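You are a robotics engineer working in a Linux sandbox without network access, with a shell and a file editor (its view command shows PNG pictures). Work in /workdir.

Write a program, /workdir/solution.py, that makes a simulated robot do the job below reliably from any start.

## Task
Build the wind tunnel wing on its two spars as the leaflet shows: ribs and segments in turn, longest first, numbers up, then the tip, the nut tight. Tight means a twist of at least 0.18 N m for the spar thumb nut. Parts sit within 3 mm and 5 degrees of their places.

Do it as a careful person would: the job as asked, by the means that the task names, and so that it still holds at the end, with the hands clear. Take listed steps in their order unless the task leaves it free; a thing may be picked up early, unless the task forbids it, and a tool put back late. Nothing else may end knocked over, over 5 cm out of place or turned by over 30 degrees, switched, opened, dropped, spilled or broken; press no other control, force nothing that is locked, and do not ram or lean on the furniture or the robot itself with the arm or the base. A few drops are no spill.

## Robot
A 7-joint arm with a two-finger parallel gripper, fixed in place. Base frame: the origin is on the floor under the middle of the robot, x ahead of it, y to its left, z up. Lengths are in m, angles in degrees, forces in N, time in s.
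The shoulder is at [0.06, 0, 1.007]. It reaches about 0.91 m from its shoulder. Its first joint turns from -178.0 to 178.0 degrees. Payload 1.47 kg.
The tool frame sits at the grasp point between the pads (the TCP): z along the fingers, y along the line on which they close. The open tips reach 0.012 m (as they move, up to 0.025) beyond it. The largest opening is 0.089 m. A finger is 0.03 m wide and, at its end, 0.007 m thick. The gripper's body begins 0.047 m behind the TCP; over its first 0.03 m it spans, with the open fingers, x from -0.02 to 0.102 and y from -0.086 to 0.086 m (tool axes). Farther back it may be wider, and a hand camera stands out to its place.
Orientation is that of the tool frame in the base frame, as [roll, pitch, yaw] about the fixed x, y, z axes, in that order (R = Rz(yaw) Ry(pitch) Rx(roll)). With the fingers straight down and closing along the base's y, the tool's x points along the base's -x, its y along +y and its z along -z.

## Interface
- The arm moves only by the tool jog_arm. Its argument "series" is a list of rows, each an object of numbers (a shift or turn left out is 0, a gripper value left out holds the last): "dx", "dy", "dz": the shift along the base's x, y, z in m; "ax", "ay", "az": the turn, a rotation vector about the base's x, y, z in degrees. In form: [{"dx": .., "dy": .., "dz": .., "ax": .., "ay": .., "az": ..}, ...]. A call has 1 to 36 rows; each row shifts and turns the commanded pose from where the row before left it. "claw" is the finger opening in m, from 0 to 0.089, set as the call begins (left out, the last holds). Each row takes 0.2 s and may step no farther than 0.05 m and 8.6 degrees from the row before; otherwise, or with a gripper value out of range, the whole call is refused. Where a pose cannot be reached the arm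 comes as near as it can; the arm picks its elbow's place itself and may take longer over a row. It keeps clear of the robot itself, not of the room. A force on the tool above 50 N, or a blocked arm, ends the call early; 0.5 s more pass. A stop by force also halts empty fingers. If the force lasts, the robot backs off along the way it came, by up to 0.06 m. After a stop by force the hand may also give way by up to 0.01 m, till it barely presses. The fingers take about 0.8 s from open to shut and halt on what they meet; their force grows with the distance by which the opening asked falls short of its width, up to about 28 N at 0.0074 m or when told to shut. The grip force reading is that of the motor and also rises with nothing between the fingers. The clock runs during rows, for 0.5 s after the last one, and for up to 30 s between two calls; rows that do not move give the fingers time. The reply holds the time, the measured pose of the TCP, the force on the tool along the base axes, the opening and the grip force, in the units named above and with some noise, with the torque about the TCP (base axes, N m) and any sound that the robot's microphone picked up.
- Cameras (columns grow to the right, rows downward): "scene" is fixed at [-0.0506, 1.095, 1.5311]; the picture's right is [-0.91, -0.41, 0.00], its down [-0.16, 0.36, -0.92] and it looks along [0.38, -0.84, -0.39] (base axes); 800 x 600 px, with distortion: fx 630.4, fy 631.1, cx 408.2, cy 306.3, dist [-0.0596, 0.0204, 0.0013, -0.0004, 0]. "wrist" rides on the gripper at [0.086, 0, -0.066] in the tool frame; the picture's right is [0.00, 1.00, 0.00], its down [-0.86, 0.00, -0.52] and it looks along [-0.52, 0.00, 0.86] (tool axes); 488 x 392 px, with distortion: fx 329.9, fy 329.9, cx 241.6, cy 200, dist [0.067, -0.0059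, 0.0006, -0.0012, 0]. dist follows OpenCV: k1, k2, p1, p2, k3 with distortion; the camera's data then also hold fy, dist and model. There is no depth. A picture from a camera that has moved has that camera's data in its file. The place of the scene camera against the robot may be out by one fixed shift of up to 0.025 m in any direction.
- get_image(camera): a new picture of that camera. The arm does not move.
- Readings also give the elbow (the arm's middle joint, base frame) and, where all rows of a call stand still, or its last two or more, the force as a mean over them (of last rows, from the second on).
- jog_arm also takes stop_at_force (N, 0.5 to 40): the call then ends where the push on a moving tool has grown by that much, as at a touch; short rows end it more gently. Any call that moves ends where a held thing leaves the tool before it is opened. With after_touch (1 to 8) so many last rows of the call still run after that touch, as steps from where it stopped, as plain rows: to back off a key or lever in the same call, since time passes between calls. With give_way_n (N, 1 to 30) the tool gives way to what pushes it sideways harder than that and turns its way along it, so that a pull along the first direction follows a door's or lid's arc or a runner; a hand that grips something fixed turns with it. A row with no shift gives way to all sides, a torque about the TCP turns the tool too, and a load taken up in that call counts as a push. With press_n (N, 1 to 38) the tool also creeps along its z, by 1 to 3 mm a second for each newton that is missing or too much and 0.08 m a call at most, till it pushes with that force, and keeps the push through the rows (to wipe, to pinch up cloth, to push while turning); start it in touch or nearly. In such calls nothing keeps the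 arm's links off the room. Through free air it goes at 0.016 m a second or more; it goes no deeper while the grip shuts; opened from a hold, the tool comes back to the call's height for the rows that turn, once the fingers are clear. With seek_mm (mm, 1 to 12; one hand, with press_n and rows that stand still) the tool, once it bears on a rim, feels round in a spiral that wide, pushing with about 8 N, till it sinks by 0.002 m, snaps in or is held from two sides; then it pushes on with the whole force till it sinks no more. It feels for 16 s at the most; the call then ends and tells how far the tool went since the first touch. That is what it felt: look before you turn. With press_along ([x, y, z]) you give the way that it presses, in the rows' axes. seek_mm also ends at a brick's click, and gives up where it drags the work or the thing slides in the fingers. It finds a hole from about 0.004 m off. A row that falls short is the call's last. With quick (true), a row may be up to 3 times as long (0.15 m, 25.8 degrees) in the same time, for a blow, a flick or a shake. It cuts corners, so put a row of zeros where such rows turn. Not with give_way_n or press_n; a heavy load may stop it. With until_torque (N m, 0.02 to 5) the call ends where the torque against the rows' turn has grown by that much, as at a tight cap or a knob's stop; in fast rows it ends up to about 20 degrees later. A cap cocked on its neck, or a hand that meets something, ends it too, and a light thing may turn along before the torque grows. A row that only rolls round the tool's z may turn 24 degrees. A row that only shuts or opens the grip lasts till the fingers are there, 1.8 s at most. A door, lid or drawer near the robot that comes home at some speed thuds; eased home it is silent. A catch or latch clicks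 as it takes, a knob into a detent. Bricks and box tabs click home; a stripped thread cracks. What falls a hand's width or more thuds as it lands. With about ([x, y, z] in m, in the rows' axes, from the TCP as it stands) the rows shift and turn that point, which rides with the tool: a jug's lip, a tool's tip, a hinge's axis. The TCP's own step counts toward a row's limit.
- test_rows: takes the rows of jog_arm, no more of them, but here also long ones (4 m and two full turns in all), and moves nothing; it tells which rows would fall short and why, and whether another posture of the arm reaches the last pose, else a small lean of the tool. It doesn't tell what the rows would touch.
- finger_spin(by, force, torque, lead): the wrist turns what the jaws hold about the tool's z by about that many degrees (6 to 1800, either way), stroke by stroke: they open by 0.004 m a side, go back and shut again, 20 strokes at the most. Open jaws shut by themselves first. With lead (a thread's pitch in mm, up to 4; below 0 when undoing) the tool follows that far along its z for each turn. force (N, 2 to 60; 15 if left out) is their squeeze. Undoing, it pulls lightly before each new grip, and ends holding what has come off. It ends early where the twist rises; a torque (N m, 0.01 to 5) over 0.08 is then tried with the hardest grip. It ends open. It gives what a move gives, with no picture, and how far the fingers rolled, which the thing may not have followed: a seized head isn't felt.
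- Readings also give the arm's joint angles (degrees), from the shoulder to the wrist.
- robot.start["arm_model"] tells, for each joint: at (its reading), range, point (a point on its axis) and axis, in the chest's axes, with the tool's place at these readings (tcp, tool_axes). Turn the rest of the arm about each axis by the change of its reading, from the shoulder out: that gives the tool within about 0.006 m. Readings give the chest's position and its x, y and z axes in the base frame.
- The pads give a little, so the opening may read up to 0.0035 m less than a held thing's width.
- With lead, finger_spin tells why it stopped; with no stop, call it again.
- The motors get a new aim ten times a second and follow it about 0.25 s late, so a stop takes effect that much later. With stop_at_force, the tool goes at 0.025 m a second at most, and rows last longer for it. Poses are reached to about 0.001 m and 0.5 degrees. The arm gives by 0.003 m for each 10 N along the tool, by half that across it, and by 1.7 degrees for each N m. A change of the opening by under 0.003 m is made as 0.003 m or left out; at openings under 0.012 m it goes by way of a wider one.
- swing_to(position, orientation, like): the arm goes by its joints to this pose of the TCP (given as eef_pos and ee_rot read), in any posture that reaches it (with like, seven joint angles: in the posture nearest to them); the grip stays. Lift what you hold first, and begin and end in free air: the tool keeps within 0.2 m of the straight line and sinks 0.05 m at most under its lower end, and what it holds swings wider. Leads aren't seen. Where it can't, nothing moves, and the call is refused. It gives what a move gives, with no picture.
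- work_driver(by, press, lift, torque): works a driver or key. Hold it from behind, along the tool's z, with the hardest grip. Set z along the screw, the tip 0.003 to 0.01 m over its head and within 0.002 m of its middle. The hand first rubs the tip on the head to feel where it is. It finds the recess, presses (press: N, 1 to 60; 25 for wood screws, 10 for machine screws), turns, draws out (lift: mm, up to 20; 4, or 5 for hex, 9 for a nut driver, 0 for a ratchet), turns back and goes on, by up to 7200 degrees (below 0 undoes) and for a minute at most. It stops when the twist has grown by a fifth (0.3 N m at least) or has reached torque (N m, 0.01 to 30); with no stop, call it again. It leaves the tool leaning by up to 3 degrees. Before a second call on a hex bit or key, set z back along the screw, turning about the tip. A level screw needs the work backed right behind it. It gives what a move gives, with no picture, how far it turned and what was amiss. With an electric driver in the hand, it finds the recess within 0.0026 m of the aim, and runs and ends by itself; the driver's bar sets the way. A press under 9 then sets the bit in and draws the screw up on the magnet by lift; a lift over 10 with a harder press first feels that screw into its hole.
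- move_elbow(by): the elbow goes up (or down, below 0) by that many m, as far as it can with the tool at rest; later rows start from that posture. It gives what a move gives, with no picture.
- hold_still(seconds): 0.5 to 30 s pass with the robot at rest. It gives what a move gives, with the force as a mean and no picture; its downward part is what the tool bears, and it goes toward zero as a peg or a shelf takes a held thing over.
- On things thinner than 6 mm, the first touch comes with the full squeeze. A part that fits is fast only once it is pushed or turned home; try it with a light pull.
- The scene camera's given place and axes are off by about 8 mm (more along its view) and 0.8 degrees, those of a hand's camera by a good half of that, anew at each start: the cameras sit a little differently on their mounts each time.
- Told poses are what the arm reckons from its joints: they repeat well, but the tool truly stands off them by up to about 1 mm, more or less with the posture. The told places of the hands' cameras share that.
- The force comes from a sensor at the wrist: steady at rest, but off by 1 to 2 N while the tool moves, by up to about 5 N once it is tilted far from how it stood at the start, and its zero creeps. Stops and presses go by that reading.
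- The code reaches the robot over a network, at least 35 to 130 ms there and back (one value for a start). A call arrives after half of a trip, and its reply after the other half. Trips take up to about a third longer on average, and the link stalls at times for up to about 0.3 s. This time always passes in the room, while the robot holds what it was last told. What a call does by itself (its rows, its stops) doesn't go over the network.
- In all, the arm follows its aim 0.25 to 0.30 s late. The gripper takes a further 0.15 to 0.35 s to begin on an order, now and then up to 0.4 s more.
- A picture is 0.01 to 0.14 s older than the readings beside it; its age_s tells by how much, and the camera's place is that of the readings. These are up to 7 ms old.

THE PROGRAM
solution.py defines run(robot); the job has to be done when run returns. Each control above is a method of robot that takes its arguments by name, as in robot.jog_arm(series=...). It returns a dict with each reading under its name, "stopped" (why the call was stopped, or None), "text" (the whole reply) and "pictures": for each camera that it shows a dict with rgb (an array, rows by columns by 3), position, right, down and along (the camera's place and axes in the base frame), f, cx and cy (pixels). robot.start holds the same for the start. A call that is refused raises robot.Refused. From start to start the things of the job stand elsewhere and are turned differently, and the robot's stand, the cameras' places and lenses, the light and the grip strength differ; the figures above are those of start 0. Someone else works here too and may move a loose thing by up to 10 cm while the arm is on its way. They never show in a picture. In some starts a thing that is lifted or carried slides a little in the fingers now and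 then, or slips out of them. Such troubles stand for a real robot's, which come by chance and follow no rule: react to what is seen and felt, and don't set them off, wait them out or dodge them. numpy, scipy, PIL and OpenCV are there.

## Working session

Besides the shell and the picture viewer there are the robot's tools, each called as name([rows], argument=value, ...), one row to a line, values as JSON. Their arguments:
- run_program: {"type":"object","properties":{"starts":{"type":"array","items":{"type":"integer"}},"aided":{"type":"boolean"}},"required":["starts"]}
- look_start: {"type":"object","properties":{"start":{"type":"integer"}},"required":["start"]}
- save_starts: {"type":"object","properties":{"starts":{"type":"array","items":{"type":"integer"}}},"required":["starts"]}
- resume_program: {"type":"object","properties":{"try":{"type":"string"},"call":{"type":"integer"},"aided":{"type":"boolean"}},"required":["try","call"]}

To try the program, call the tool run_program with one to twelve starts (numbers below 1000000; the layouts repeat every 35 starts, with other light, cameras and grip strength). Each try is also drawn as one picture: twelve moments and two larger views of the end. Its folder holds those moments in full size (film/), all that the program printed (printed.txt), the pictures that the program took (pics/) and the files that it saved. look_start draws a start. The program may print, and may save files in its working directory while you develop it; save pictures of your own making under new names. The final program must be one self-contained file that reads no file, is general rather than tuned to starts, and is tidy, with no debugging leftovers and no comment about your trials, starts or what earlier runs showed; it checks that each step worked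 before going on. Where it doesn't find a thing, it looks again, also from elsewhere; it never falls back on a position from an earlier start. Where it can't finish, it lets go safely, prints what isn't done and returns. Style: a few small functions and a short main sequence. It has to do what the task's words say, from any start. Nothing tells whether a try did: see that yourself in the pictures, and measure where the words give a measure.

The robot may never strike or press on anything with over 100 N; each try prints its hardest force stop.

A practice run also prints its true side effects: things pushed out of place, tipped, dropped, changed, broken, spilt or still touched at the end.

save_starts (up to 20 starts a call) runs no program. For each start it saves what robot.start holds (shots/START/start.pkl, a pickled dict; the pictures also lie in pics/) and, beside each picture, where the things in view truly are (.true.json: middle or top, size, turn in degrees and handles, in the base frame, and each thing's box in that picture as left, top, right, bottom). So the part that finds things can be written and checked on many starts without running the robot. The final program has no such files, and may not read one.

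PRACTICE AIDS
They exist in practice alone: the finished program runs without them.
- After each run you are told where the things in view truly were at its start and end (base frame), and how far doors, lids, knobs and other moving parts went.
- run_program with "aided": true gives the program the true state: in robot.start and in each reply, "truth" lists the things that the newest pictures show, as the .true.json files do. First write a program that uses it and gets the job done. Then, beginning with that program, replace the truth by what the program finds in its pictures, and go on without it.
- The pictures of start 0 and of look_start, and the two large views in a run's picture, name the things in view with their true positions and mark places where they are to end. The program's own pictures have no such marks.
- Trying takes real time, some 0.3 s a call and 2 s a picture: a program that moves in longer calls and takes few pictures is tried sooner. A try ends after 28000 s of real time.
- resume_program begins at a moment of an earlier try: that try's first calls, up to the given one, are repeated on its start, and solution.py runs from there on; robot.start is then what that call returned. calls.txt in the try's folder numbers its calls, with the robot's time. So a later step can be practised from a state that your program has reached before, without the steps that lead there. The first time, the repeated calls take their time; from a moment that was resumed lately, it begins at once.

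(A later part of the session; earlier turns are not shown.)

View /workdir/tmp/m.png

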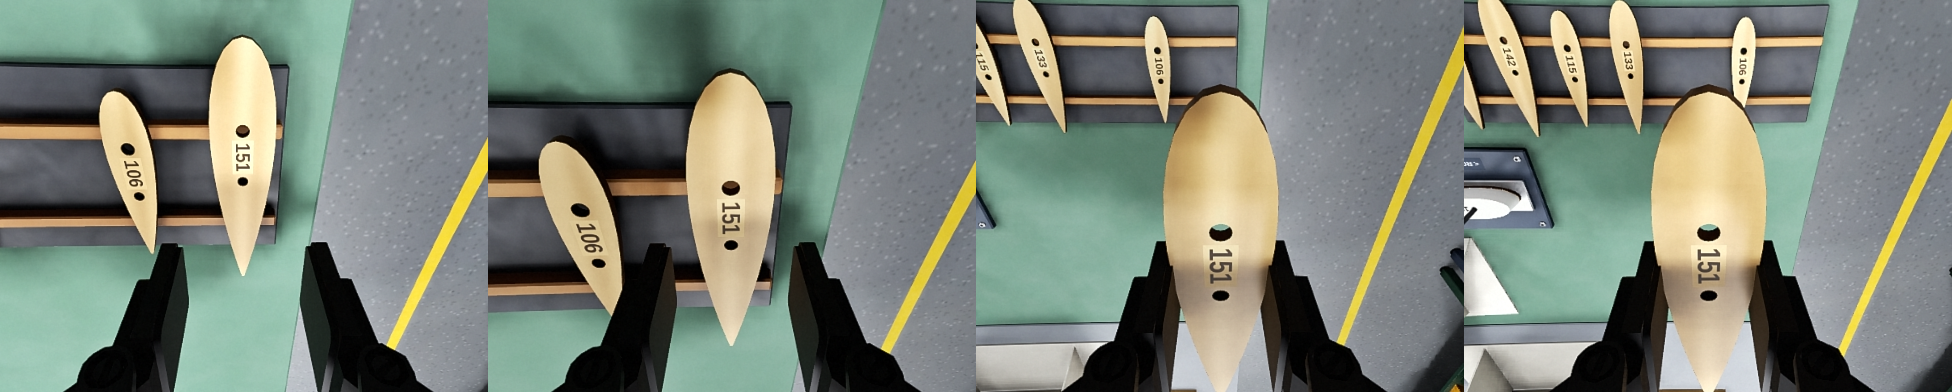

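```bash
cd /workdir && cat build.sh && cat src/a_head.py src/b_arm.py
```

```text
#!/bin/bash
# build.sh dev [experiment file] | final
cd /workdir
if [ "$1" = final ]; then cat src/[a-e]_*.py | grep -v '#DBG' > solution.py
else cat src/[a-e]_*.py src/z_dev.py $2 > solution.py; fi
python3 -c "import ast;ast.parse(open('solution.py').read())"
"""Build the wind tunnel wing: thread ribs, segments and the tip onto two spars, then tighten the thumb nut.

Poses are 4 x 4 matrices in the base frame. A part's own frame lies under its front hole, x towards the tail, z up.
"""
from collections import namedtuple
from functools import lru_cache
from itertools import islice, product

import cv2
import numpy as np
from numpy.linalg import inv, norm
from scipy.ndimage import gaussian_filter1d
from scipy.optimize import least_squares
from scipy.spatial.transform import Rotation

Part = namedtuple('Part', 'name colour chord top_chord height')
PARTS = [part for n, mm in enumerate(range(160, 100, -9)) for part in (
    Part(f'rib {mm}', 'wood', mm / 1000, mm / 1000, 0.005),
    Part(f'segment {mm}', 'white' if n < 5 else 'orange', mm / 1000, (mm - 9) / 1000, 0.021))]
PARTS.append(Part('tip', 'black', 0.097, 0.091, 0.012))
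NUT = Part('nut', 'red', 0.027, 0.027, 0.014)

TABLE, RAILS, SEAT, SHOULDER, SPAR_TOP = 0.730, 0.744, 0.748, 0.938, 0.955
SPAR_GAP = 0.030
SHOULDER_JOINT = np.array([0.06, 0, 1.007])
TRAVEL_HEIGHT = 1.05
REACH_MARGIN = 0.006
OPEN = 0.089
LYING = (10, 10, 1e-3, 1e-3, 1e-3, 10)    # how far a pose may be off, in mm and degrees


class Failed(Exception):
    """A step did not work."""


# ---------------------------------------------------------------- geometry

def pose(xyz=(0, 0, 0), yaw=0.0, pitch=0.0, roll=0.0):
    T = np.eye(4)
    T[:3, :3] = Rotation.from_euler('ZXY', [yaw, roll, pitch], degrees=True).as_matrix()
    T[:3, 3] = xyz
    return T


def hand_pose(xyz, yaw, tilt=0.0, lean=0.0):
    """Fingers down, looking along yaw; the wrist is tilted to the camera's side and leant to the right."""
    return pose(xyz, yaw, 180 - tilt, lean)


def nudge(x):
    """The pose of a shift in mm and a rotation vector in degrees."""
    T = np.eye(4)
    T[:3, :3] = cv2.Rodrigues(np.radians(np.array(x[3:6], float)))[0]
    T[:3, 3] = np.asarray(x[:3]) / 1000
    return T


def shifted(T, x=0.0, y=0.0, z=0.0):
    T = T.copy()
    T[:3, 3] += x, y, z
    return T


def apply(T, points):
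    return np.asarray(points) @ T[:3, :3].T + T[:3, 3]


def unit(v):
    return v / np.maximum(norm(v, axis=-1, keepdims=True), 1e-12)


def lifted_to(T, z):
    return shifted(T, z=z - T[2, 3])


def turned(T, rotation):
    """T turned on the spot by a rotation vector in the base frame."""
    return shifted(nudge([0, 0, 0, *rotation]) @ shifted(T, *-T[:3, 3]), *T[:3, 3])


def heading(v):
    return np.degrees(np.arctan2(v[1], v[0]))


def turn_between(A, B):
    return Rotation.from_matrix(B[:3, :3] @ A[:3, :3].T).as_rotvec(degrees=True)


# ---------------------------------------------------------------- the arm

def bearing(T):
    return heading(T[:3, 3] - SHOULDER_JOINT)


def wrist_roll(T):
    """About where the last joint stands with the tool at T."""
    return (bearing(T) - heading(T[:, 0]) + 180) % 360 - 180


def reach_left(T):
    """How much farther the arm could stretch with the tool at T."""
    v = T[:3, 3] - SHOULDER_JOINT
    axial = v @ T[:3, 2]
    return 0.6487 - np.hypot(np.sqrt(v @ v - axial ** 2) - 0.076, 0.247 - axial)


def within_reach(T):
    inwards = -0.004 * unit((T[:3, 3] - SHOULDER_JOINT)[:2])
    while reach_left(T) < 1.5 * REACH_MARGIN:
        T = shifted(T, *inwards)
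    return T


def way_up(T):
    """Poses from T up to the travel height, as straight as the reach allows."""
    heights = np.linspace(T[2, 3] + 0.08, max(TRAVEL_HEIGHT, T[2, 3] + 0.08), 5)
    return [shifted(T, z=0.03), shifted(T, z=0.08)] + [within_reach(lifted_to(T, z)) for z in heights[1:]]


class Arm:
    def __init__(self, robot):
        self.robot = robot
        self.reply = robot.start
        self.goal = self.pose

    @property
    def pose(self):
        T = pose(self.reply['eef_pos'])
        T[:3, :3] = Rotation.from_euler('xyz', self.reply['ee_rot'], degrees=True).as_matrix()
        return T

    def forward(self, angles):
        model = self.robot.start['arm_model']
        T = pose(model['tcp'])
        T[:3, :3] = np.transpose(model['tool_axes'])
        for axis, point, angle in list(zip(model['axis'], model['point'], angles - model['at']))[::-1]:
            T = shifted(nudge([0, 0, 0, *np.multiply(axis, angle)]) @ shifted(T, *np.negative(point)), *point)
        return shifted(T, *self.robot.start['chest position'])

    def posture(self, T):
        """Joint angles for T with the elbow up and every joint clear of its limits."""
        def misses(angles):
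            reached = self.forward(angles)
            return np.r_[1000 * (reached - T)[:3, 3], 5 * turn_between(T, reached), 0.01 * angles[2]]

        low, high = np.transpose(self.robot.start['arm_model']['range'])
        guess = [bearing(T), 30, 0, 80, 0, 70, np.clip(wrist_roll(T), -160, 160)]
        return least_squares(misses, guess, bounds=(low + 4, high - 4)).x

    def swing(self, T):
        """Take the empty hand to T by the joints; both ends have to be high over the table."""
        self.reply = self.robot.swing_to(
            position=T[:3, 3].tolist(), like=self.posture(T).tolist(),
            orientation=Rotation.from_matrix(T[:3, :3]).as_euler('xyz', degrees=True).tolist())
        self.arrived(T)

    def jog(self, steps, **options):
        rows = [dict(zip(('dx', 'dy', 'dz', 'ax', 'ay', 'az'), map(float, step))) for step in steps]
        self.reply = self.robot.jog_arm(series=rows, **options)

    def arrived(self, T):
        there = not self.reply['stopped'] and not any('out of reach' in key for key in self.reply)
        self.goal = T if there else self.pose
        return there

    def move(self, *path, step=0.025, **options):
        """Go straight from pose to pose. False if the arm stopped on the way or fell short."""
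        steps = []
        for A, B in zip((self.goal, *path), path):
            shift, turn = (B - A)[:3, 3], turn_between(A, B)
            n = int(max(norm(shift) / step, norm(turn) / 8)) + 1
            steps += [np.r_[shift, turn] / n] * n
        for first in range(0, len(steps), 36):
            self.jog(steps[first:first + 36], **options)
            if not self.arrived(path[-1]):
                return False
        return True

    def steer(self, T, **options):
        """Move to T, making up for the lag that the joints' friction left in the last move."""
        lag = (self.goal - self.pose)[:3, 3]
        return self.move(turned(shifted(T, *lag), turn_between(self.pose, self.goal)), **options)

    def carry(self, T):
        """Cross over to T with the load level, turning the way that the last joint can go."""
        start = self.goal
        roll = wrist_roll(start)
        roll += 360 * round((self.reply['joint angles'][6] - roll) / 360)
        turn = bearing(T) - bearing(start) - wrist_roll(T) + roll
        rest = turn_between(turned(start, [0, 0, turn]), T)
        shift = (T - start)[:3, 3]
        n = int(max(abs(turn) / 7.5, norm(shift) / 0.02)) + 1
        return self.move(*[within_reach(turned(turned(shifted(start, *s * shift), [0, 0, s * turn]), s * rest))
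                           for s in np.arange(1, n + 1) / n])

    def claw(self, opening):
        self.jog([np.zeros(6)] * 3, claw=opening)
        self.rest()

    def rest(self):
        self.reply = self.robot.hold_still(seconds=0.5)

    def picture(self):
        self.rest()
        return self.robot.get_image(camera='wrist')['pictures']['wrist']
```

```bash
cd /workdir && cat src/c_vision.py
```

```text
# ---------------------------------------------------------------- shapes

def airfoil(chord):
    u = (1 - np.cos(np.linspace(0, np.pi, 19))) / 2
    naca = 0.2969 * np.sqrt(u) - 0.126 * u - 0.3516 * u ** 2 + 0.2843 * u ** 3 - 0.1036 * u ** 4
    half = 1.095 * chord * naca + 0.0006 * u
    return np.c_[(np.r_[u, u[::-1]] - 0.28) * chord, np.r_[-half, half[::-1]]]


def circle(radius, x=0.0):
    angle = np.linspace(0, 2 * np.pi, 17)
    return np.c_[x + radius * np.cos(angle), radius * np.sin(angle)]


def rectangle(x0, x1, half_width):
    return np.array([[x0, -half_width], [x1, -half_width], [x1, half_width], [x0, half_width], [x0, -half_width]])


def outline(part, top=False):
    chord = part.top_chord if top else part.chord
    return circle(chord / 2) if part is NUT else airfoil(chord)


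def edges_of(line, z, fractions=(0.17, 0.5, 0.83)):
    """Rows of point and direction along a level line that has the material on its left."""
    a, b = np.c_[line[:-1], np.full(len(line) - 1, z)], np.c_[line[1:], np.full(len(line) - 1, z)]
    return np.concatenate([np.c_[a + (b - a) * f, unit(b - a)] for f in fractions])


@lru_cache(None)
def edge_model(part):
    """The edges of the top face, of the foot and of the holes."""
    holes = [circle(0.0032)] if part is NUT else [circle(0.0035), circle(0.003, SPAR_GAP)]
    return (edges_of(outline(part, top=True), part.height), edges_of(outline(part), 0),
            np.concatenate([edges_of(hole[::-1], part.height, [0]) for hole in holes]))


def silhouette(part, T, view):
    """The edges that stand out: a rib's dark walls hide its foot, and white walls merge with the top."""
    top, foot, _ = edge_model(part)
    eye = apply(inv(T), view.camera[:3, 3])
    facing = np.sum(np.cross(foot[:, 3:], [0, 0, 1]) * unit(eye - foot[:, :3]), 1)
    if part.colour == 'wood':
        return top
    return np.r_[top, foot[facing > 0.15]] if part.colour == 'orange' else np.r_[top[facing < 0.05], foot[facing > 0.05]]


def spar_edges(T, view):
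    """Both flanks of both spars, as far as the view shows them; T stands at the front spar's shoulder."""
    eye = apply(inv(T), view.camera[:3, 3])
    edges = []
    for (x, radius), side in product([(0, 0.003), (SPAR_GAP, 0.0025)], (1, -1)):
        flank = [x, 0, 0] + side * radius * unit(np.cross(eye - [x, 0, 0], [0, 0, 1]))
        edges += [np.r_[flank - [0, 0, depth], 0, 0, side] for depth in np.linspace(0.008, 0.17, 50)]
    edges = np.array(edges)
    return edges[view.unhidden(view.project(T, edges[:, :3]))]


# ---------------------------------------------------------------- pictures

class View:
    """A picture of the wrist camera; mount is how the camera truly sits against its told place."""

    def __init__(self, picture, mount=np.eye(4)):
        self.image = picture['rgb'].astype(np.float32) / 255
        self.camera = np.eye(4)
        self.camera[:3] = np.transpose([picture[key] for key in ('right', 'down', 'along', 'position')])
        self.camera = self.camera @ mount
        self.focal = np.array([picture['f'], picture['fy']])
        self.centre = np.array([picture['cx'], picture['cy']])
        self.distortion = picture['dist'][:4]

    def project(self, T, points):
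        local = apply(inv(self.camera) @ T, points)
        x, y = np.clip(local[:, :2] / np.maximum(local[:, 2:], 1e-3), -2, 2).T
        k1, k2, p1, p2 = self.distortion
        r = x * x + y * y
        gain = 1 + k1 * r + k2 * r * r
        return np.c_[x * gain + 2 * p1 * x * y + p2 * (r + 2 * x * x),
                     y * gain + p1 * (r + 2 * y * y) + 2 * p2 * x * y] * self.focal + self.centre

    def inside(self, pixels):
        return np.all((pixels > 4) & (pixels < np.array(self.image.shape[1::-1]) - 5), 1)

    def unhidden(self, pixels):
        """Inside the picture and not behind the open fingers."""
        right, down = ((pixels - self.centre) / self.focal).T
        return self.inside(pixels) & ((down < 0.17) | (abs(right) < 0.33))

    def mask(self, colour):
        hue, saturation, value = cv2.split(cv2.cvtColor(cv2.GaussianBlur(self.image, (0, 0), 0.8), cv2.COLOR_RGB2HSV))
        green = (hue > 85) & (hue < 185) & (saturation > 0.12)
        table = np.percentile(value[green], 70) if green.any() else 0.6
        return {'wood': (hue > 32) & (hue < 65) & (saturation > 0.13) & (saturation < 0.58) & (value > 0.85 * table),
                'orange': (hue > 11) & (hue < 42) & (saturation > 0.4),
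                'red': ((hue < 11) | (hue > 335)) & (saturation > 0.15) & (value > 0.2),
                'white': (saturation < 0.15) & (value > 1.02 * table),
                'black': (value < 0.4 * table) | (~green & (saturation < 0.3) & (value < 0.75 * table)),
                }[colour].astype(np.float32)

    def find_edges(self, pixels, normals, span):
        """Offset and strength of the best edge within span pixels along each normal."""
        steps = np.arange(-span - 2, span + 2.01, 0.25)
        grid = (pixels[:, None] + steps[:, None] * normals[:, None]).astype(np.float32)
        profile = cv2.remap(self.image, grid[..., 0], grid[..., 1], cv2.INTER_CUBIC)
        slope = 4 * norm(gaussian_filter1d(profile, 2.4, axis=1, order=1), axis=2)
        peaks = (slope[:, 8:-8] >= slope[:, 7:-9]) & (slope[:, 8:-8] >= slope[:, 9:-7])
        score = peaks * (np.sqrt(slope) * np.exp(-0.5 * (steps / span) ** 2))[:, 8:-8]
        row, best = np.arange(len(pixels)), score.argmax(1) + 8
        a, b, c = slope[row, best - 1], slope[row, best], slope[row, best + 1]
        offset = steps[best] + 0.125 * np.clip((a - c) / (a - 2 * b + c - 1e-9), -1, 1)
        return offset, np.clip(b / 0.06, 0, 1) * peaks.any(1) * self.inside(pixels)


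def fit(scene, spreads, spans):
    """Lay model edges on those in the pictures. scene(x) lists (view, pose, edges); x starts at 0, give or take spreads.

    Returns x and the share of the model that lies on an edge. One more unknown takes up the glow around bright things.
    """
    prior = np.diag(1 / np.square(np.r_[spreads, 0.3]))
    x = np.zeros(len(prior))

    def misses(x):
        return x[-1] + np.concatenate([np.sum((view.project(T, points) - targets) * normals, 1)
                                       for (view, T, _), (points, targets, normals) in zip(scene(x[:-1]), found)])

    for span in spans:
        found, strength = [], []
        for view, T, edges in scene(x[:-1]):
            pixels = view.project(T, edges[:, :3])
            normals = unit(view.project(T, edges[:, :3] + 1e-4 * edges[:, 3:]) - pixels) @ [[0, -1], [1, 0]]
            offset, weight = view.find_edges(pixels, normals, span)
            found.append((edges[:, :3], pixels + offset[:, None] * normals, normals))
            strength = np.r_[strength, weight]
        miss = misses(x)
        J = np.transpose([(misses(x + 0.01 * e) - miss) / 0.01 for e in np.eye(len(x))])
        for _ in range(4):
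            weight = strength / (1 + (miss / max(0.4, span / 4)) ** 2)
            x = x - np.linalg.solve(J.T @ (J * weight[:, None]) + prior, J.T @ (weight * miss) + prior @ x)
            miss = misses(x)
    return x[:-1], np.mean(strength * np.exp(-(miss / 0.7) ** 2))


def fit_shape(T, sights, spreads, spans):
    x, share = fit(lambda x: [(view, T @ nudge(x), edges) for view, edges in sights], spreads, spans)
    return T @ nudge(x), share


def fit_part(part, T, view, spreads=LYING, reach=12):
    """The part's pose near T, first by its silhouette and then with its holes too."""
    T, _ = fit_shape(T, [(view, silhouette(part, T, view))], spreads, (reach, reach * 2 // 3, reach // 2, reach // 3))
    return fit_shape(T, [(view, np.r_[silhouette(part, T, view), edge_model(part)[2]])], spreads, (3, 2, 2))


def showing(part, T, views):
    """The views that show all of the part, the nearest first."""
    whole = [view for view in views if view.unhidden(view.project(T, edge_model(part)[0][:, :3])).all()]
    return sorted(whole, key=lambda view: norm((view.camera - T)[:3, 3]))


CELL = 0.003
GRID = np.stack(np.meshgrid(np.arange(0.2, 1.0, CELL), np.arange(-0.8, 0.7, CELL), [0.0]), -1)[:, :, 0]


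def colour_map(views, colour, z):
    """For each cell of the grid at height z, the share of the views that show that colour there."""
    hits = seen = 0
    for view in views:
        pixels = view.project(pose((0, 0, z)), GRID.reshape(-1, 3)).astype(np.float32)
        visible = view.unhidden(pixels).reshape(GRID.shape[:2])
        hits += visible * cv2.remap(view.mask(colour), pixels.reshape(*visible.shape, 2), None, cv2.INTER_LINEAR)
        seen += visible
    return cv2.GaussianBlur(np.float32(hits / np.maximum(seen, 1)), (0, 0), 1.2)


def matches(colours, shape, z, yaws):
    """Poses, the best first, where the shape is filled with the colour and its surroundings are not."""
    radius = int(norm(shape, axis=1).max() / CELL) + 6
    scores = []
    for yaw in yaws:
        filled = np.zeros((2 * radius + 1,) * 2, np.uint8)
        cv2.fillPoly(filled, [np.int32(16 * (shape @ pose(yaw=yaw)[:2, :2].T / CELL + radius))], 1, shift=4)
        around = cv2.dilate(filled, np.ones((7, 7))) - filled
        scores.append(cv2.filter2D(colours, -1, filled / filled.sum() - around / around.sum()))
    score, turn = np.max(scores, 0), np.argmax(scores, 0)
    while score.max() > 0.2:
        cell = np.unravel_index(score.argmax(), score.shape)
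        yield pose(GRID[cell] + [0, 0, z], yaws[turn[cell]])
        score[norm(GRID - GRID[cell], axis=2) < 0.03] = 0


def find_parts(parts, views, heights):
    """Where these parts lie, as far as the views show them. Each spot goes to the part that fits it best."""
    fits = []
    for z, colour in product(heights, {part.colour for part in parts}):
        kin = [part for part in parts if part.colour == colour]
        colours = colour_map(views, colour, z + kin[0].height / 2)
        for part in kin:
            for T in islice(matches(colours, outline(part), z, range(0, 360, 360 if part is NUT else 5)), 4):
                seen = [fit_part(part, T, view) for view in showing(part, T, views)[:3]]
                if seen:
                    fits.append((np.mean([share for _, share in seen]), part, max(seen, key=lambda f: f[1])[0]))
    places = {}
    for share, part, T in sorted(fits, key=lambda f: -f[0]):
        if share > 0.5 and part not in places and all(norm((T - other)[:2, 3]) > 0.025 for other in places.values()):
            places[part] = T
            print(part.name, round(share,2), [round(f[0],2) for f in sorted(fits,key=lambda f:-f[0]) if f[1]!=part and norm((f[2]-T)[:2,3])<0.025][:1], end='; ') #DBG
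    return places


def camera_mount(ribs, views):
    """The camera's offset that makes all views of the ribs agree."""
    sightings = [(n, T, view, edge_model(rib)[0]) for n, (rib, T) in enumerate(ribs) for view in showing(rib, T, views)]

    def scene(x):
        back = inv(nudge(x[:6]))
        places = [nudge([dx, dy, 0, 0, 0, turn]) for dx, dy, turn in x[6:].reshape(-1, 3)]
        return [(view, view.camera @ back @ inv(view.camera) @ T @ places[n], edges) for n, T, view, edges in sightings]

    x, share = fit(scene, [4, 4, 4, 0.6, 0.6, 0.6] + [10] * 3 * len(ribs), (12, 8, 5, 3, 2, 2))
    print('mount',x[:6].round(2),share.round(2),len(sightings)) #DBG
    return nudge(x[:6])


def fit_spars(T, views, spreads=LYING):
    return fit_shape(T, [(view, spar_edges(T, view)) for view in views], spreads, (8, 5, 3, 2, 2))


def find_spars(views):
    """The spars stand on a white strip that lies across the robot's front, the round nose to the left."""
    strip = rectangle(-0.053, 0.118, 0.024)
    fits = []
    for T in islice(matches(colour_map(views, 'white', SEAT), strip, SEAT, range(-120, -59, 2)), 4):
        edges = edges_of(strip, 0, np.linspace(0.1, 0.9, 12))
        seeing = [view for view in views if view.unhidden(view.project(T, edges[:, :3])).mean() > 0.8]
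        if seeing:
            T, _ = fit_shape(T, [(view, edges) for view in seeing], LYING, (8, 5, 3, 2))
            fits.append(fit_spars(shifted(T, z=SHOULDER - SEAT), seeing))
    T, share = max(fits, key=lambda found: found[1], default=(None, 0))
    return T if share > 0.6 else None


def leaflet_points(views):
    """Points on the face of the leaflet, which leans back from its foot."""
    foot = next(matches(colour_map(views, 'white', TABLE), rectangle(0, 0.1, 0.21), TABLE, range(-20, 21, 2)), None)
    face = [(0.25 * z - 0.01, y, z) for y, z in product(np.linspace(-0.24, 0.24, 33), np.linspace(0, 0.28, 20))]
    return np.zeros((0, 3)) if foot is None else apply(foot, face)
```

```bash
cd /workdir && cat src/d_plan.py src/e_job.py src/z_dev.py
```

```text
# ---------------------------------------------------------------- grips

def width(part):
    return part.chord if part is NUT else 0.22 * part.chord


def seat_of(part):
    """The height of the part's foot in the finished wing."""
    return SEAT + sum(below.height for below in PARTS[:(PARTS + [NUT]).index(part)])


def grip(part, T, yaw, tilt, lean, rear):
    """The tool's pose in the frame of a part that lies at T. The pads end rear behind the front hole."""
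    G = hand_pose((0, 0, 0), yaw, tilt, lean)
    half = width(part) / 2
    length = np.sqrt(0.055 ** 2 - (half - 0.009) ** 2) - 0.030
    tips = apply(G, list(product((-0.015, 0.015), (-half - 0.007, half + 0.007), [length])))
    clearance = 0.0015
    if part.colour == 'wood':
        clearance = 0.0006
        if yaw == 0 and T[2, 3] > RAILS - 0.004:    # the pads' low corners may dip in front of the rail
            rail = 0.22 * part.chord - 0.034
            clearance -= max(0, rail - rear + np.ptp(tips[:, 0])) * np.tan(np.radians(tilt))
    return shifted(G, rear - tips[:, 0].max(), -tips[:, 1].mean(), clearance - tips[:, 2].min())


def threading_grips(part, T, spars):
    """Grips, the best first, with the hand tilted far enough ahead of the spars to guide the part to its seat."""
    depth = SPAR_TOP - seat_of(part)
    tilt = 6 if depth < 0.06 else 12 if depth < 0.11 else 18
    if part.colour == 'wood':
        return [grip(part, T, 0, tilt, 0, 0.003)] if T[2, 3] > RAILS - 0.004 or tilt == 6 else []
    grips = [grip(part, T, 0, tilt + more, lean, 0.003) for lean, more in product(range(0, 9), (0, 6))]
    return [G for G in grips if reach_left(lifted_to(spars, SPAR_TOP + 0.005) @ G) > REACH_MARGIN]


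def other_grips(part, T):
    """All grips that will lift the part, the most upright first."""
    most = 6 if part.colour == 'wood' else 24
    slants = sorted(product(range(-most, most + 1, 6), range(-most // 2, most // 2 + 1, 3)),
                    key=lambda slant: abs(slant[0]) + 3 * abs(slant[1]))
    return [grip(part, T, yaw, tilt, lean, 0.017) for (tilt, lean), yaw in product(slants, (0, 180))]


def has_room(T, opening, obstacles):
    """Whether the hand can come down to T and go up again without meeting one of the obstacle points."""
    side = opening / 2
    boxes = np.array([[[-0.016, -side - 0.010, 0.000], [0.016, side + 0.010, 0.025]],    # finger tips
                      [[-0.020, -side - 0.020, -0.02], [0.020, side + 0.020, 0.000]],    # fingers
                      [[-0.026, -0.080, -0.050], [0.026, 0.080, -0.020]],                # knuckles
                      [[-0.045, -0.070, -0.160], [0.045, 0.070, -0.045]],                # body
                      [[0.000, -0.035, -0.125], [0.106, 0.035, -0.045]],                 # camera
                      [[-0.060, -0.060, -0.320], [0.060, 0.060, -0.160]]])[:, :, None]   # wrist
    for P in [T] + way_up(T):
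        local = apply(inv(P), obstacles)
        if reach_left(P) < REACH_MARGIN or np.all((local > boxes[:, 0]) & (local < boxes[:, 1]), 2).any():
            return False
    return True


# ---------------------------------------------------------------- the job

def survey_pose(bearing, side):
    x, y, _ = SHOULDER_JOINT + 0.46 * pose(yaw=bearing)[:3, 0]
    return hand_pose((x, y, 1.10), bearing + 90 * side, -15, -10 * side)


SURVEY = [survey_pose(b, -1) for b in (44, 21, -2, -25, -46)] + [survey_pose(b, 1) for b in (-54, -33, -11, 11, 33)]


class Job:
    def __init__(self, robot):
        self.arm = Arm(robot)
        self.mount = np.eye(4)
        self.spars = None
        self.leaflet = np.zeros((0, 3))
        self.todo = PARTS + [NUT]
        self.places = {}    # where the loose parts lie
        self.slots = {}     # where the ribs lay on their rack

    def look(self):
        return View(self.arm.picture(), self.mount)

    def rise(self):
        if self.arm.goal[2, 3] < TRAVEL_HEIGHT - 0.005 and not self.arm.move(*way_up(self.arm.goal)):
            raise Failed('the way up is blocked')

    def swing(self, T):
        self.rise()
        if abs(bearing(T) - bearing(self.arm.goal)) > 70:
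            self.arm.swing(SURVEY[2])
        self.arm.swing(T)

    def survey(self):
        pictures = []
        for T in SURVEY:
            self.swing(T)
            pictures.append(self.arm.picture())
        return pictures

    def get_bearings(self):
        """Calibrate the camera on the ribs, then find everything."""
        pictures = self.survey()
        for _ in range(2):
            views = [View(picture, self.mount) for picture in pictures]
            self.slots = find_parts(PARTS[:-1:2], views, [RAILS])
            if len(self.slots) < 3:
                raise Failed('the ribs are not to be seen')
            self.mount = self.mount @ camera_mount(list(self.slots.items()), views)
        views = [View(picture, self.mount) for picture in pictures]
        self.places = find_parts(self.todo, views, [TABLE, RAILS])
        self.leaflet = leaflet_points(views)
        self.spars = find_spars(views)
        if self.spars is None:
            raise Failed('the spars are not to be seen')

    def measure_spars(self):
        """Look at the spars from beside the poses in which the parts go on."""
        views = []
        for side in (-0.09, -0.045, 0.0, 0.045):
            T = within_reach(self.spars @ hand_pose((-0.055, side, 0.065), 0, 12, 5))
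            if not views:
                self.swing(within_reach(lifted_to(T, TRAVEL_HEIGHT)))
            self.arm.move(T)
            views.append(self.look())
        self.spars, share = fit_spars(self.spars, views, (5, 5, 1e-3, 0.1, 0.1, 3))
        log('spars', self.spars[:3, 3], heading(self.spars[:, 0]), self.spars[:2, 2], share) #DBG
        self.spars = pose(self.spars[:3, 3], heading(self.spars[:, 0]))
        if share < 0.6:
            raise Failed('the spars are not where they seemed to be')

    def obstacles(self, but):
        spars = [(x + dx, dy, -depth) for x, dx, dy, depth in
                 product((0, SPAR_GAP), (-0.008, 0.008), (-0.008, 0.008), np.arange(-0.022, 0.19, 0.01))]
        plate = edges_of(rectangle(-0.063, 0.128, 0.063), 0.742 - SHOULDER, np.linspace(0, 1, 20))[:, :3]
        places = {**self.places, **{part: lifted_to(self.spars, seat_of(part)) for part in PARTS if part not in self.todo}}
        parts = [apply(T, edge_model(part)[0][:, :3]) for part, T in places.items() if part is not but]
        return np.concatenate([apply(self.spars, np.r_[spars, plate]), self.leaflet, *parts])

    def workable(self, part, T, grips):
        obstacles = self.obstacles(part)
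        return (G for G in grips if has_room(T @ G, width(part) + 0.010, obstacles))

    def locate(self, part):
        if part not in self.places:
            self.arm.claw(OPEN)
            views = [View(picture, self.mount) for picture in self.survey()]
            self.places = find_parts(self.todo, views, [TABLE, RAILS])
        if part not in self.places:
            raise Failed('it is not to be seen')
        return self.places[part]

    def holds(self, part):
        return abs(self.arm.reply['opening'] - width(part)) < 0.004

    def pick(self, part, G):
        """Come down on the part, looking twice on the way, then grip and lift it."""
        arm, T = self.arm, self.places.pop(part)
        path = way_up(T @ G)
        self.swing(path[-1])
        arm.move(*path[:0:-1], claw=width(part) + 0.010)
        for height in (0.03, 0):
            T, share = fit_part(part, T, self.look())
            log('seen', part.name, T[:3, 3], heading(T[:, 0]), share) #DBG
            if share < 0.55:
                raise Failed('it is no longer where it was')
            arm.steer(shifted(T @ G, z=height), stop_at_force=4)
        self.places[part] = T
        arm.claw(0)
        if not (self.holds(part) and arm.move(*way_up(arm.goal)) and self.holds(part)):
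            raise Failed('the grip did not hold')

    def measure_grip(self, part, G):
        """The grip as it truly is."""
        view = self.look()
        T, share = fit_part(part, self.arm.pose @ inv(G), view, (2, 2, 2, 3, 3, 3))
        D = G @ inv(self.arm.pose) @ T; log('held', part.name, D[:3, 3] * 1000, turn_between(np.eye(4), D), share) #DBG
        if share < 0.5:
            raise Failed('it is not in the hand as it should be')
        return inv(T) @ self.arm.pose

    def let_go(self, part):
        self.arm.claw(width(part) + 0.012)

    def set_down(self, part, G, T):
        """Lay the held part down at T."""
        path = way_up(T @ G)
        if not (self.arm.carry(path[-1]) and self.arm.move(*path[::-1])):
            raise Failed('it did not get to the rack')
        self.arm.move(shifted(T @ G, z=-0.002), stop_at_force=3)
        self.let_go(part)
        self.places[part] = T

    def free_slots(self, part):
        """Places on the rack where the part could lie and be taken up again for threading."""
        slots = [T @ pose((0.22 * (rib.chord - part.chord), 0, 0)) for rib, T in self.slots.items()
                 if rib is part or rib not in self.todo]
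        return [T for T in slots if any(True for _ in self.workable(part, T, threading_grips(part, T, self.spars)))]

    def fetch(self, part):
        """Take the part with a grip that suits threading, by way of the rack if it lies awkwardly."""
        for _ in range(2):
            T = self.locate(part)
            for G in self.workable(part, T, threading_grips(part, T, self.spars)):
                self.pick(part, G)
                return G
            slots = self.free_slots(part)
            G, slot = next(((G, slot) for G in self.workable(part, T, other_grips(part, T)) for slot in slots
                            if abs(wrist_roll(slot @ G)) < 165 and any(True for _ in self.workable(part, slot, [G]))),
                           (None, None))
            if G is None:
                raise Failed('no grip reaches it')
            log('transfer', part.name, turn_between(hand_pose((0, 0, 0), 0), G), slot[:3, 3]) #DBG
            self.pick(part, G)
            self.set_down(part, G, slot)
        raise Failed('no grip suits it')

    def on_spars(self, G, z):
        """The tool's pose with the held part's foot at height z on the spars, leaning only if the reach demands it."""
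        poses = [lifted_to(self.spars, z) @ pose(roll=roll) @ G for roll in np.arange(0, 9, 0.25)]
        return next((T for T in poses if reach_left(T) > REACH_MARGIN), poses[-1])

    def feel(self, radius):
        """Press lightly on what blocks the part and spiral round, so that it drops over the spar."""
        start = shifted(self.arm.pose, z=-0.002)
        spiral = [shifted(start, *radius * s * np.array([np.cos(19 * s), np.sin(19 * s)])) for s in np.linspace(0, 1, 33)]
        self.arm.move(*spiral, start)

    def thread(self, part, G):
        """Put the held part over the spars and guide it down to its seat."""
        arm = self.arm
        above = within_reach(self.on_spars(G, SPAR_TOP + 0.005) @ inv(G) @ shifted(G, z=0.02))
        if not (arm.carry(within_reach(lifted_to(above, TRAVEL_HEIGHT))) and arm.move(above)):
            raise Failed('it did not get to the spars')
        G = self.measure_grip(part, G)
        for z in SPAR_TOP + np.array([0.012, 0.007, 0.003]):
            arm.steer(self.on_spars(G, z))
        for z in (SPAR_TOP - 0.007, SHOULDER + 0.003, SHOULDER - 0.006):
            for radius in (0.0015, 0.002, 0.003, None):
                log('hole', (arm.pose @ inv(G) - self.spars)[:3, 3] * 1000, turn_between(self.spars, arm.pose @ inv(G))) #DBG
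                if arm.steer(self.on_spars(G, z), step=0.002, stop_at_force=3):
                    break
                if radius is None:
                    raise Failed('it does not go onto the spars')
                self.feel(radius)
        seat = seat_of(part) + (0.010 if part.colour == 'wood' else 0.002)
        arm.move(*[self.on_spars(G, z) for z in np.linspace(SHOULDER - 0.007, seat, 5)], step=0.01, stop_at_force=8)
        self.let_go(part)

    def check_seated(self, part):
        self.arm.move(self.on_spars(inv(lifted_to(self.spars, seat_of(part))) @ self.arm.goal, seat_of(part) + 0.06))
        seat = lifted_to(self.spars, seat_of(part))
        T, share = fit_part(part, seat, self.look(), (0.5, 0.5, 5, 0.3, 0.3, 1))
        log('seated', part.name, (T - seat)[:3, 3] * 1000, turn_between(seat, T), share) #DBG

    def fit_on(self, part):
        self.thread(part, self.fetch(part))
        self.check_seated(part)
        self.todo.remove(part)
        self.places.pop(part, None)
        checkpoint(self) #DBG


def run(robot):
    job = Job(robot)
    job.get_bearings()
    job.measure_spars()
    checkpoint(job) #DBG
    for part in PARTS:
        job.fit_on(part)
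    job.rise()


import pickle, traceback
np.set_printoptions(precision=4, suppress=True, linewidth=200)
_LOG = open('log.txt', 'w'); _N = [0]; _print = print
def log(*a, **k):
    _print(*[round(float(x), 2) if isinstance(x, (float, np.floating)) else x for x in a], file=_LOG, flush=True, **k)
def print(*a, **k):
    log(*a, **k)
    if 'end' not in k and not str(a[0]).startswith('mount'): _print(*a, **k)
def checkpoint(job):
    log('CHECKPOINT', _N[0])
    d = {k: v for k, v in job.__dict__.items() if k != 'arm'}
    d['todo'] = [p.name for p in d['todo']]
    for k in ('places', 'slots'): d[k] = {p.name: T for p, T in d[k].items()}
    pickle.dump((d, job.arm.goal, job.arm.robot.start['arm_model']), open(f'ck{_N[0]}.pkl', 'wb'))
def restore(robot, path):
    d, goal, model = pickle.load(open(path, 'rb')); by = {p.name: p for p in PARTS + [NUT]}
    robot.start = dict(robot.start, arm_model=model); _N[0] = int(path.split('ck')[-1][:-4])
    job = Job(robot); job.__dict__.update(d); job.arm.goal = goal
    job.todo = [by[n] for n in d['todo']]
    for k in ('places', 'slots'): setattr(job, k, {by[n]: T for n, T in d[k].items()})
    return job
class Spy:
    def __init__(s, r): s.r = r; s.start = r.start; s.Refused = r.Refused
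    def __getattr__(s, name):
        def call(**k):
            r = getattr(s.r, name)(**k); _N[0] += 1
            if name == 'get_image':
                log(f'  {_N[0]} picture'); pickle.dump((r['pictures'][k['camera']], s.last), open(f'p{_N[0]}.pkl', 'wb'))
            else:
                s.last = {a: b for a, b in r.items() if a not in ('pictures', 'text')}
                extra = {a: r[a] for a in r if a not in s.start and a not in ('stopped', 'text', 'pictures', 'truth') and not a.startswith(('joints allow', 'mean', 'force, mean'))}
                log(f'  {_N[0]} {name[:4]}', len(k.get('series', [])), 't', r['t'], np.round(r['eef_pos'], 4).tolist(), 'F', r['contact_force'], 'T', r['wrist_torque'], 'op', r['opening'], r['grasp_force'], 'q', np.round(r['joint angles']).astype(int).tolist(), r['stopped'] or '', extra or '')
            return r
        return call
_run = run
def run(robot):
    try:
        (globals().get('experiment') or _run)(Spy(robot))
    except Exception:
        print(traceback.format_exc()[-900:])
```

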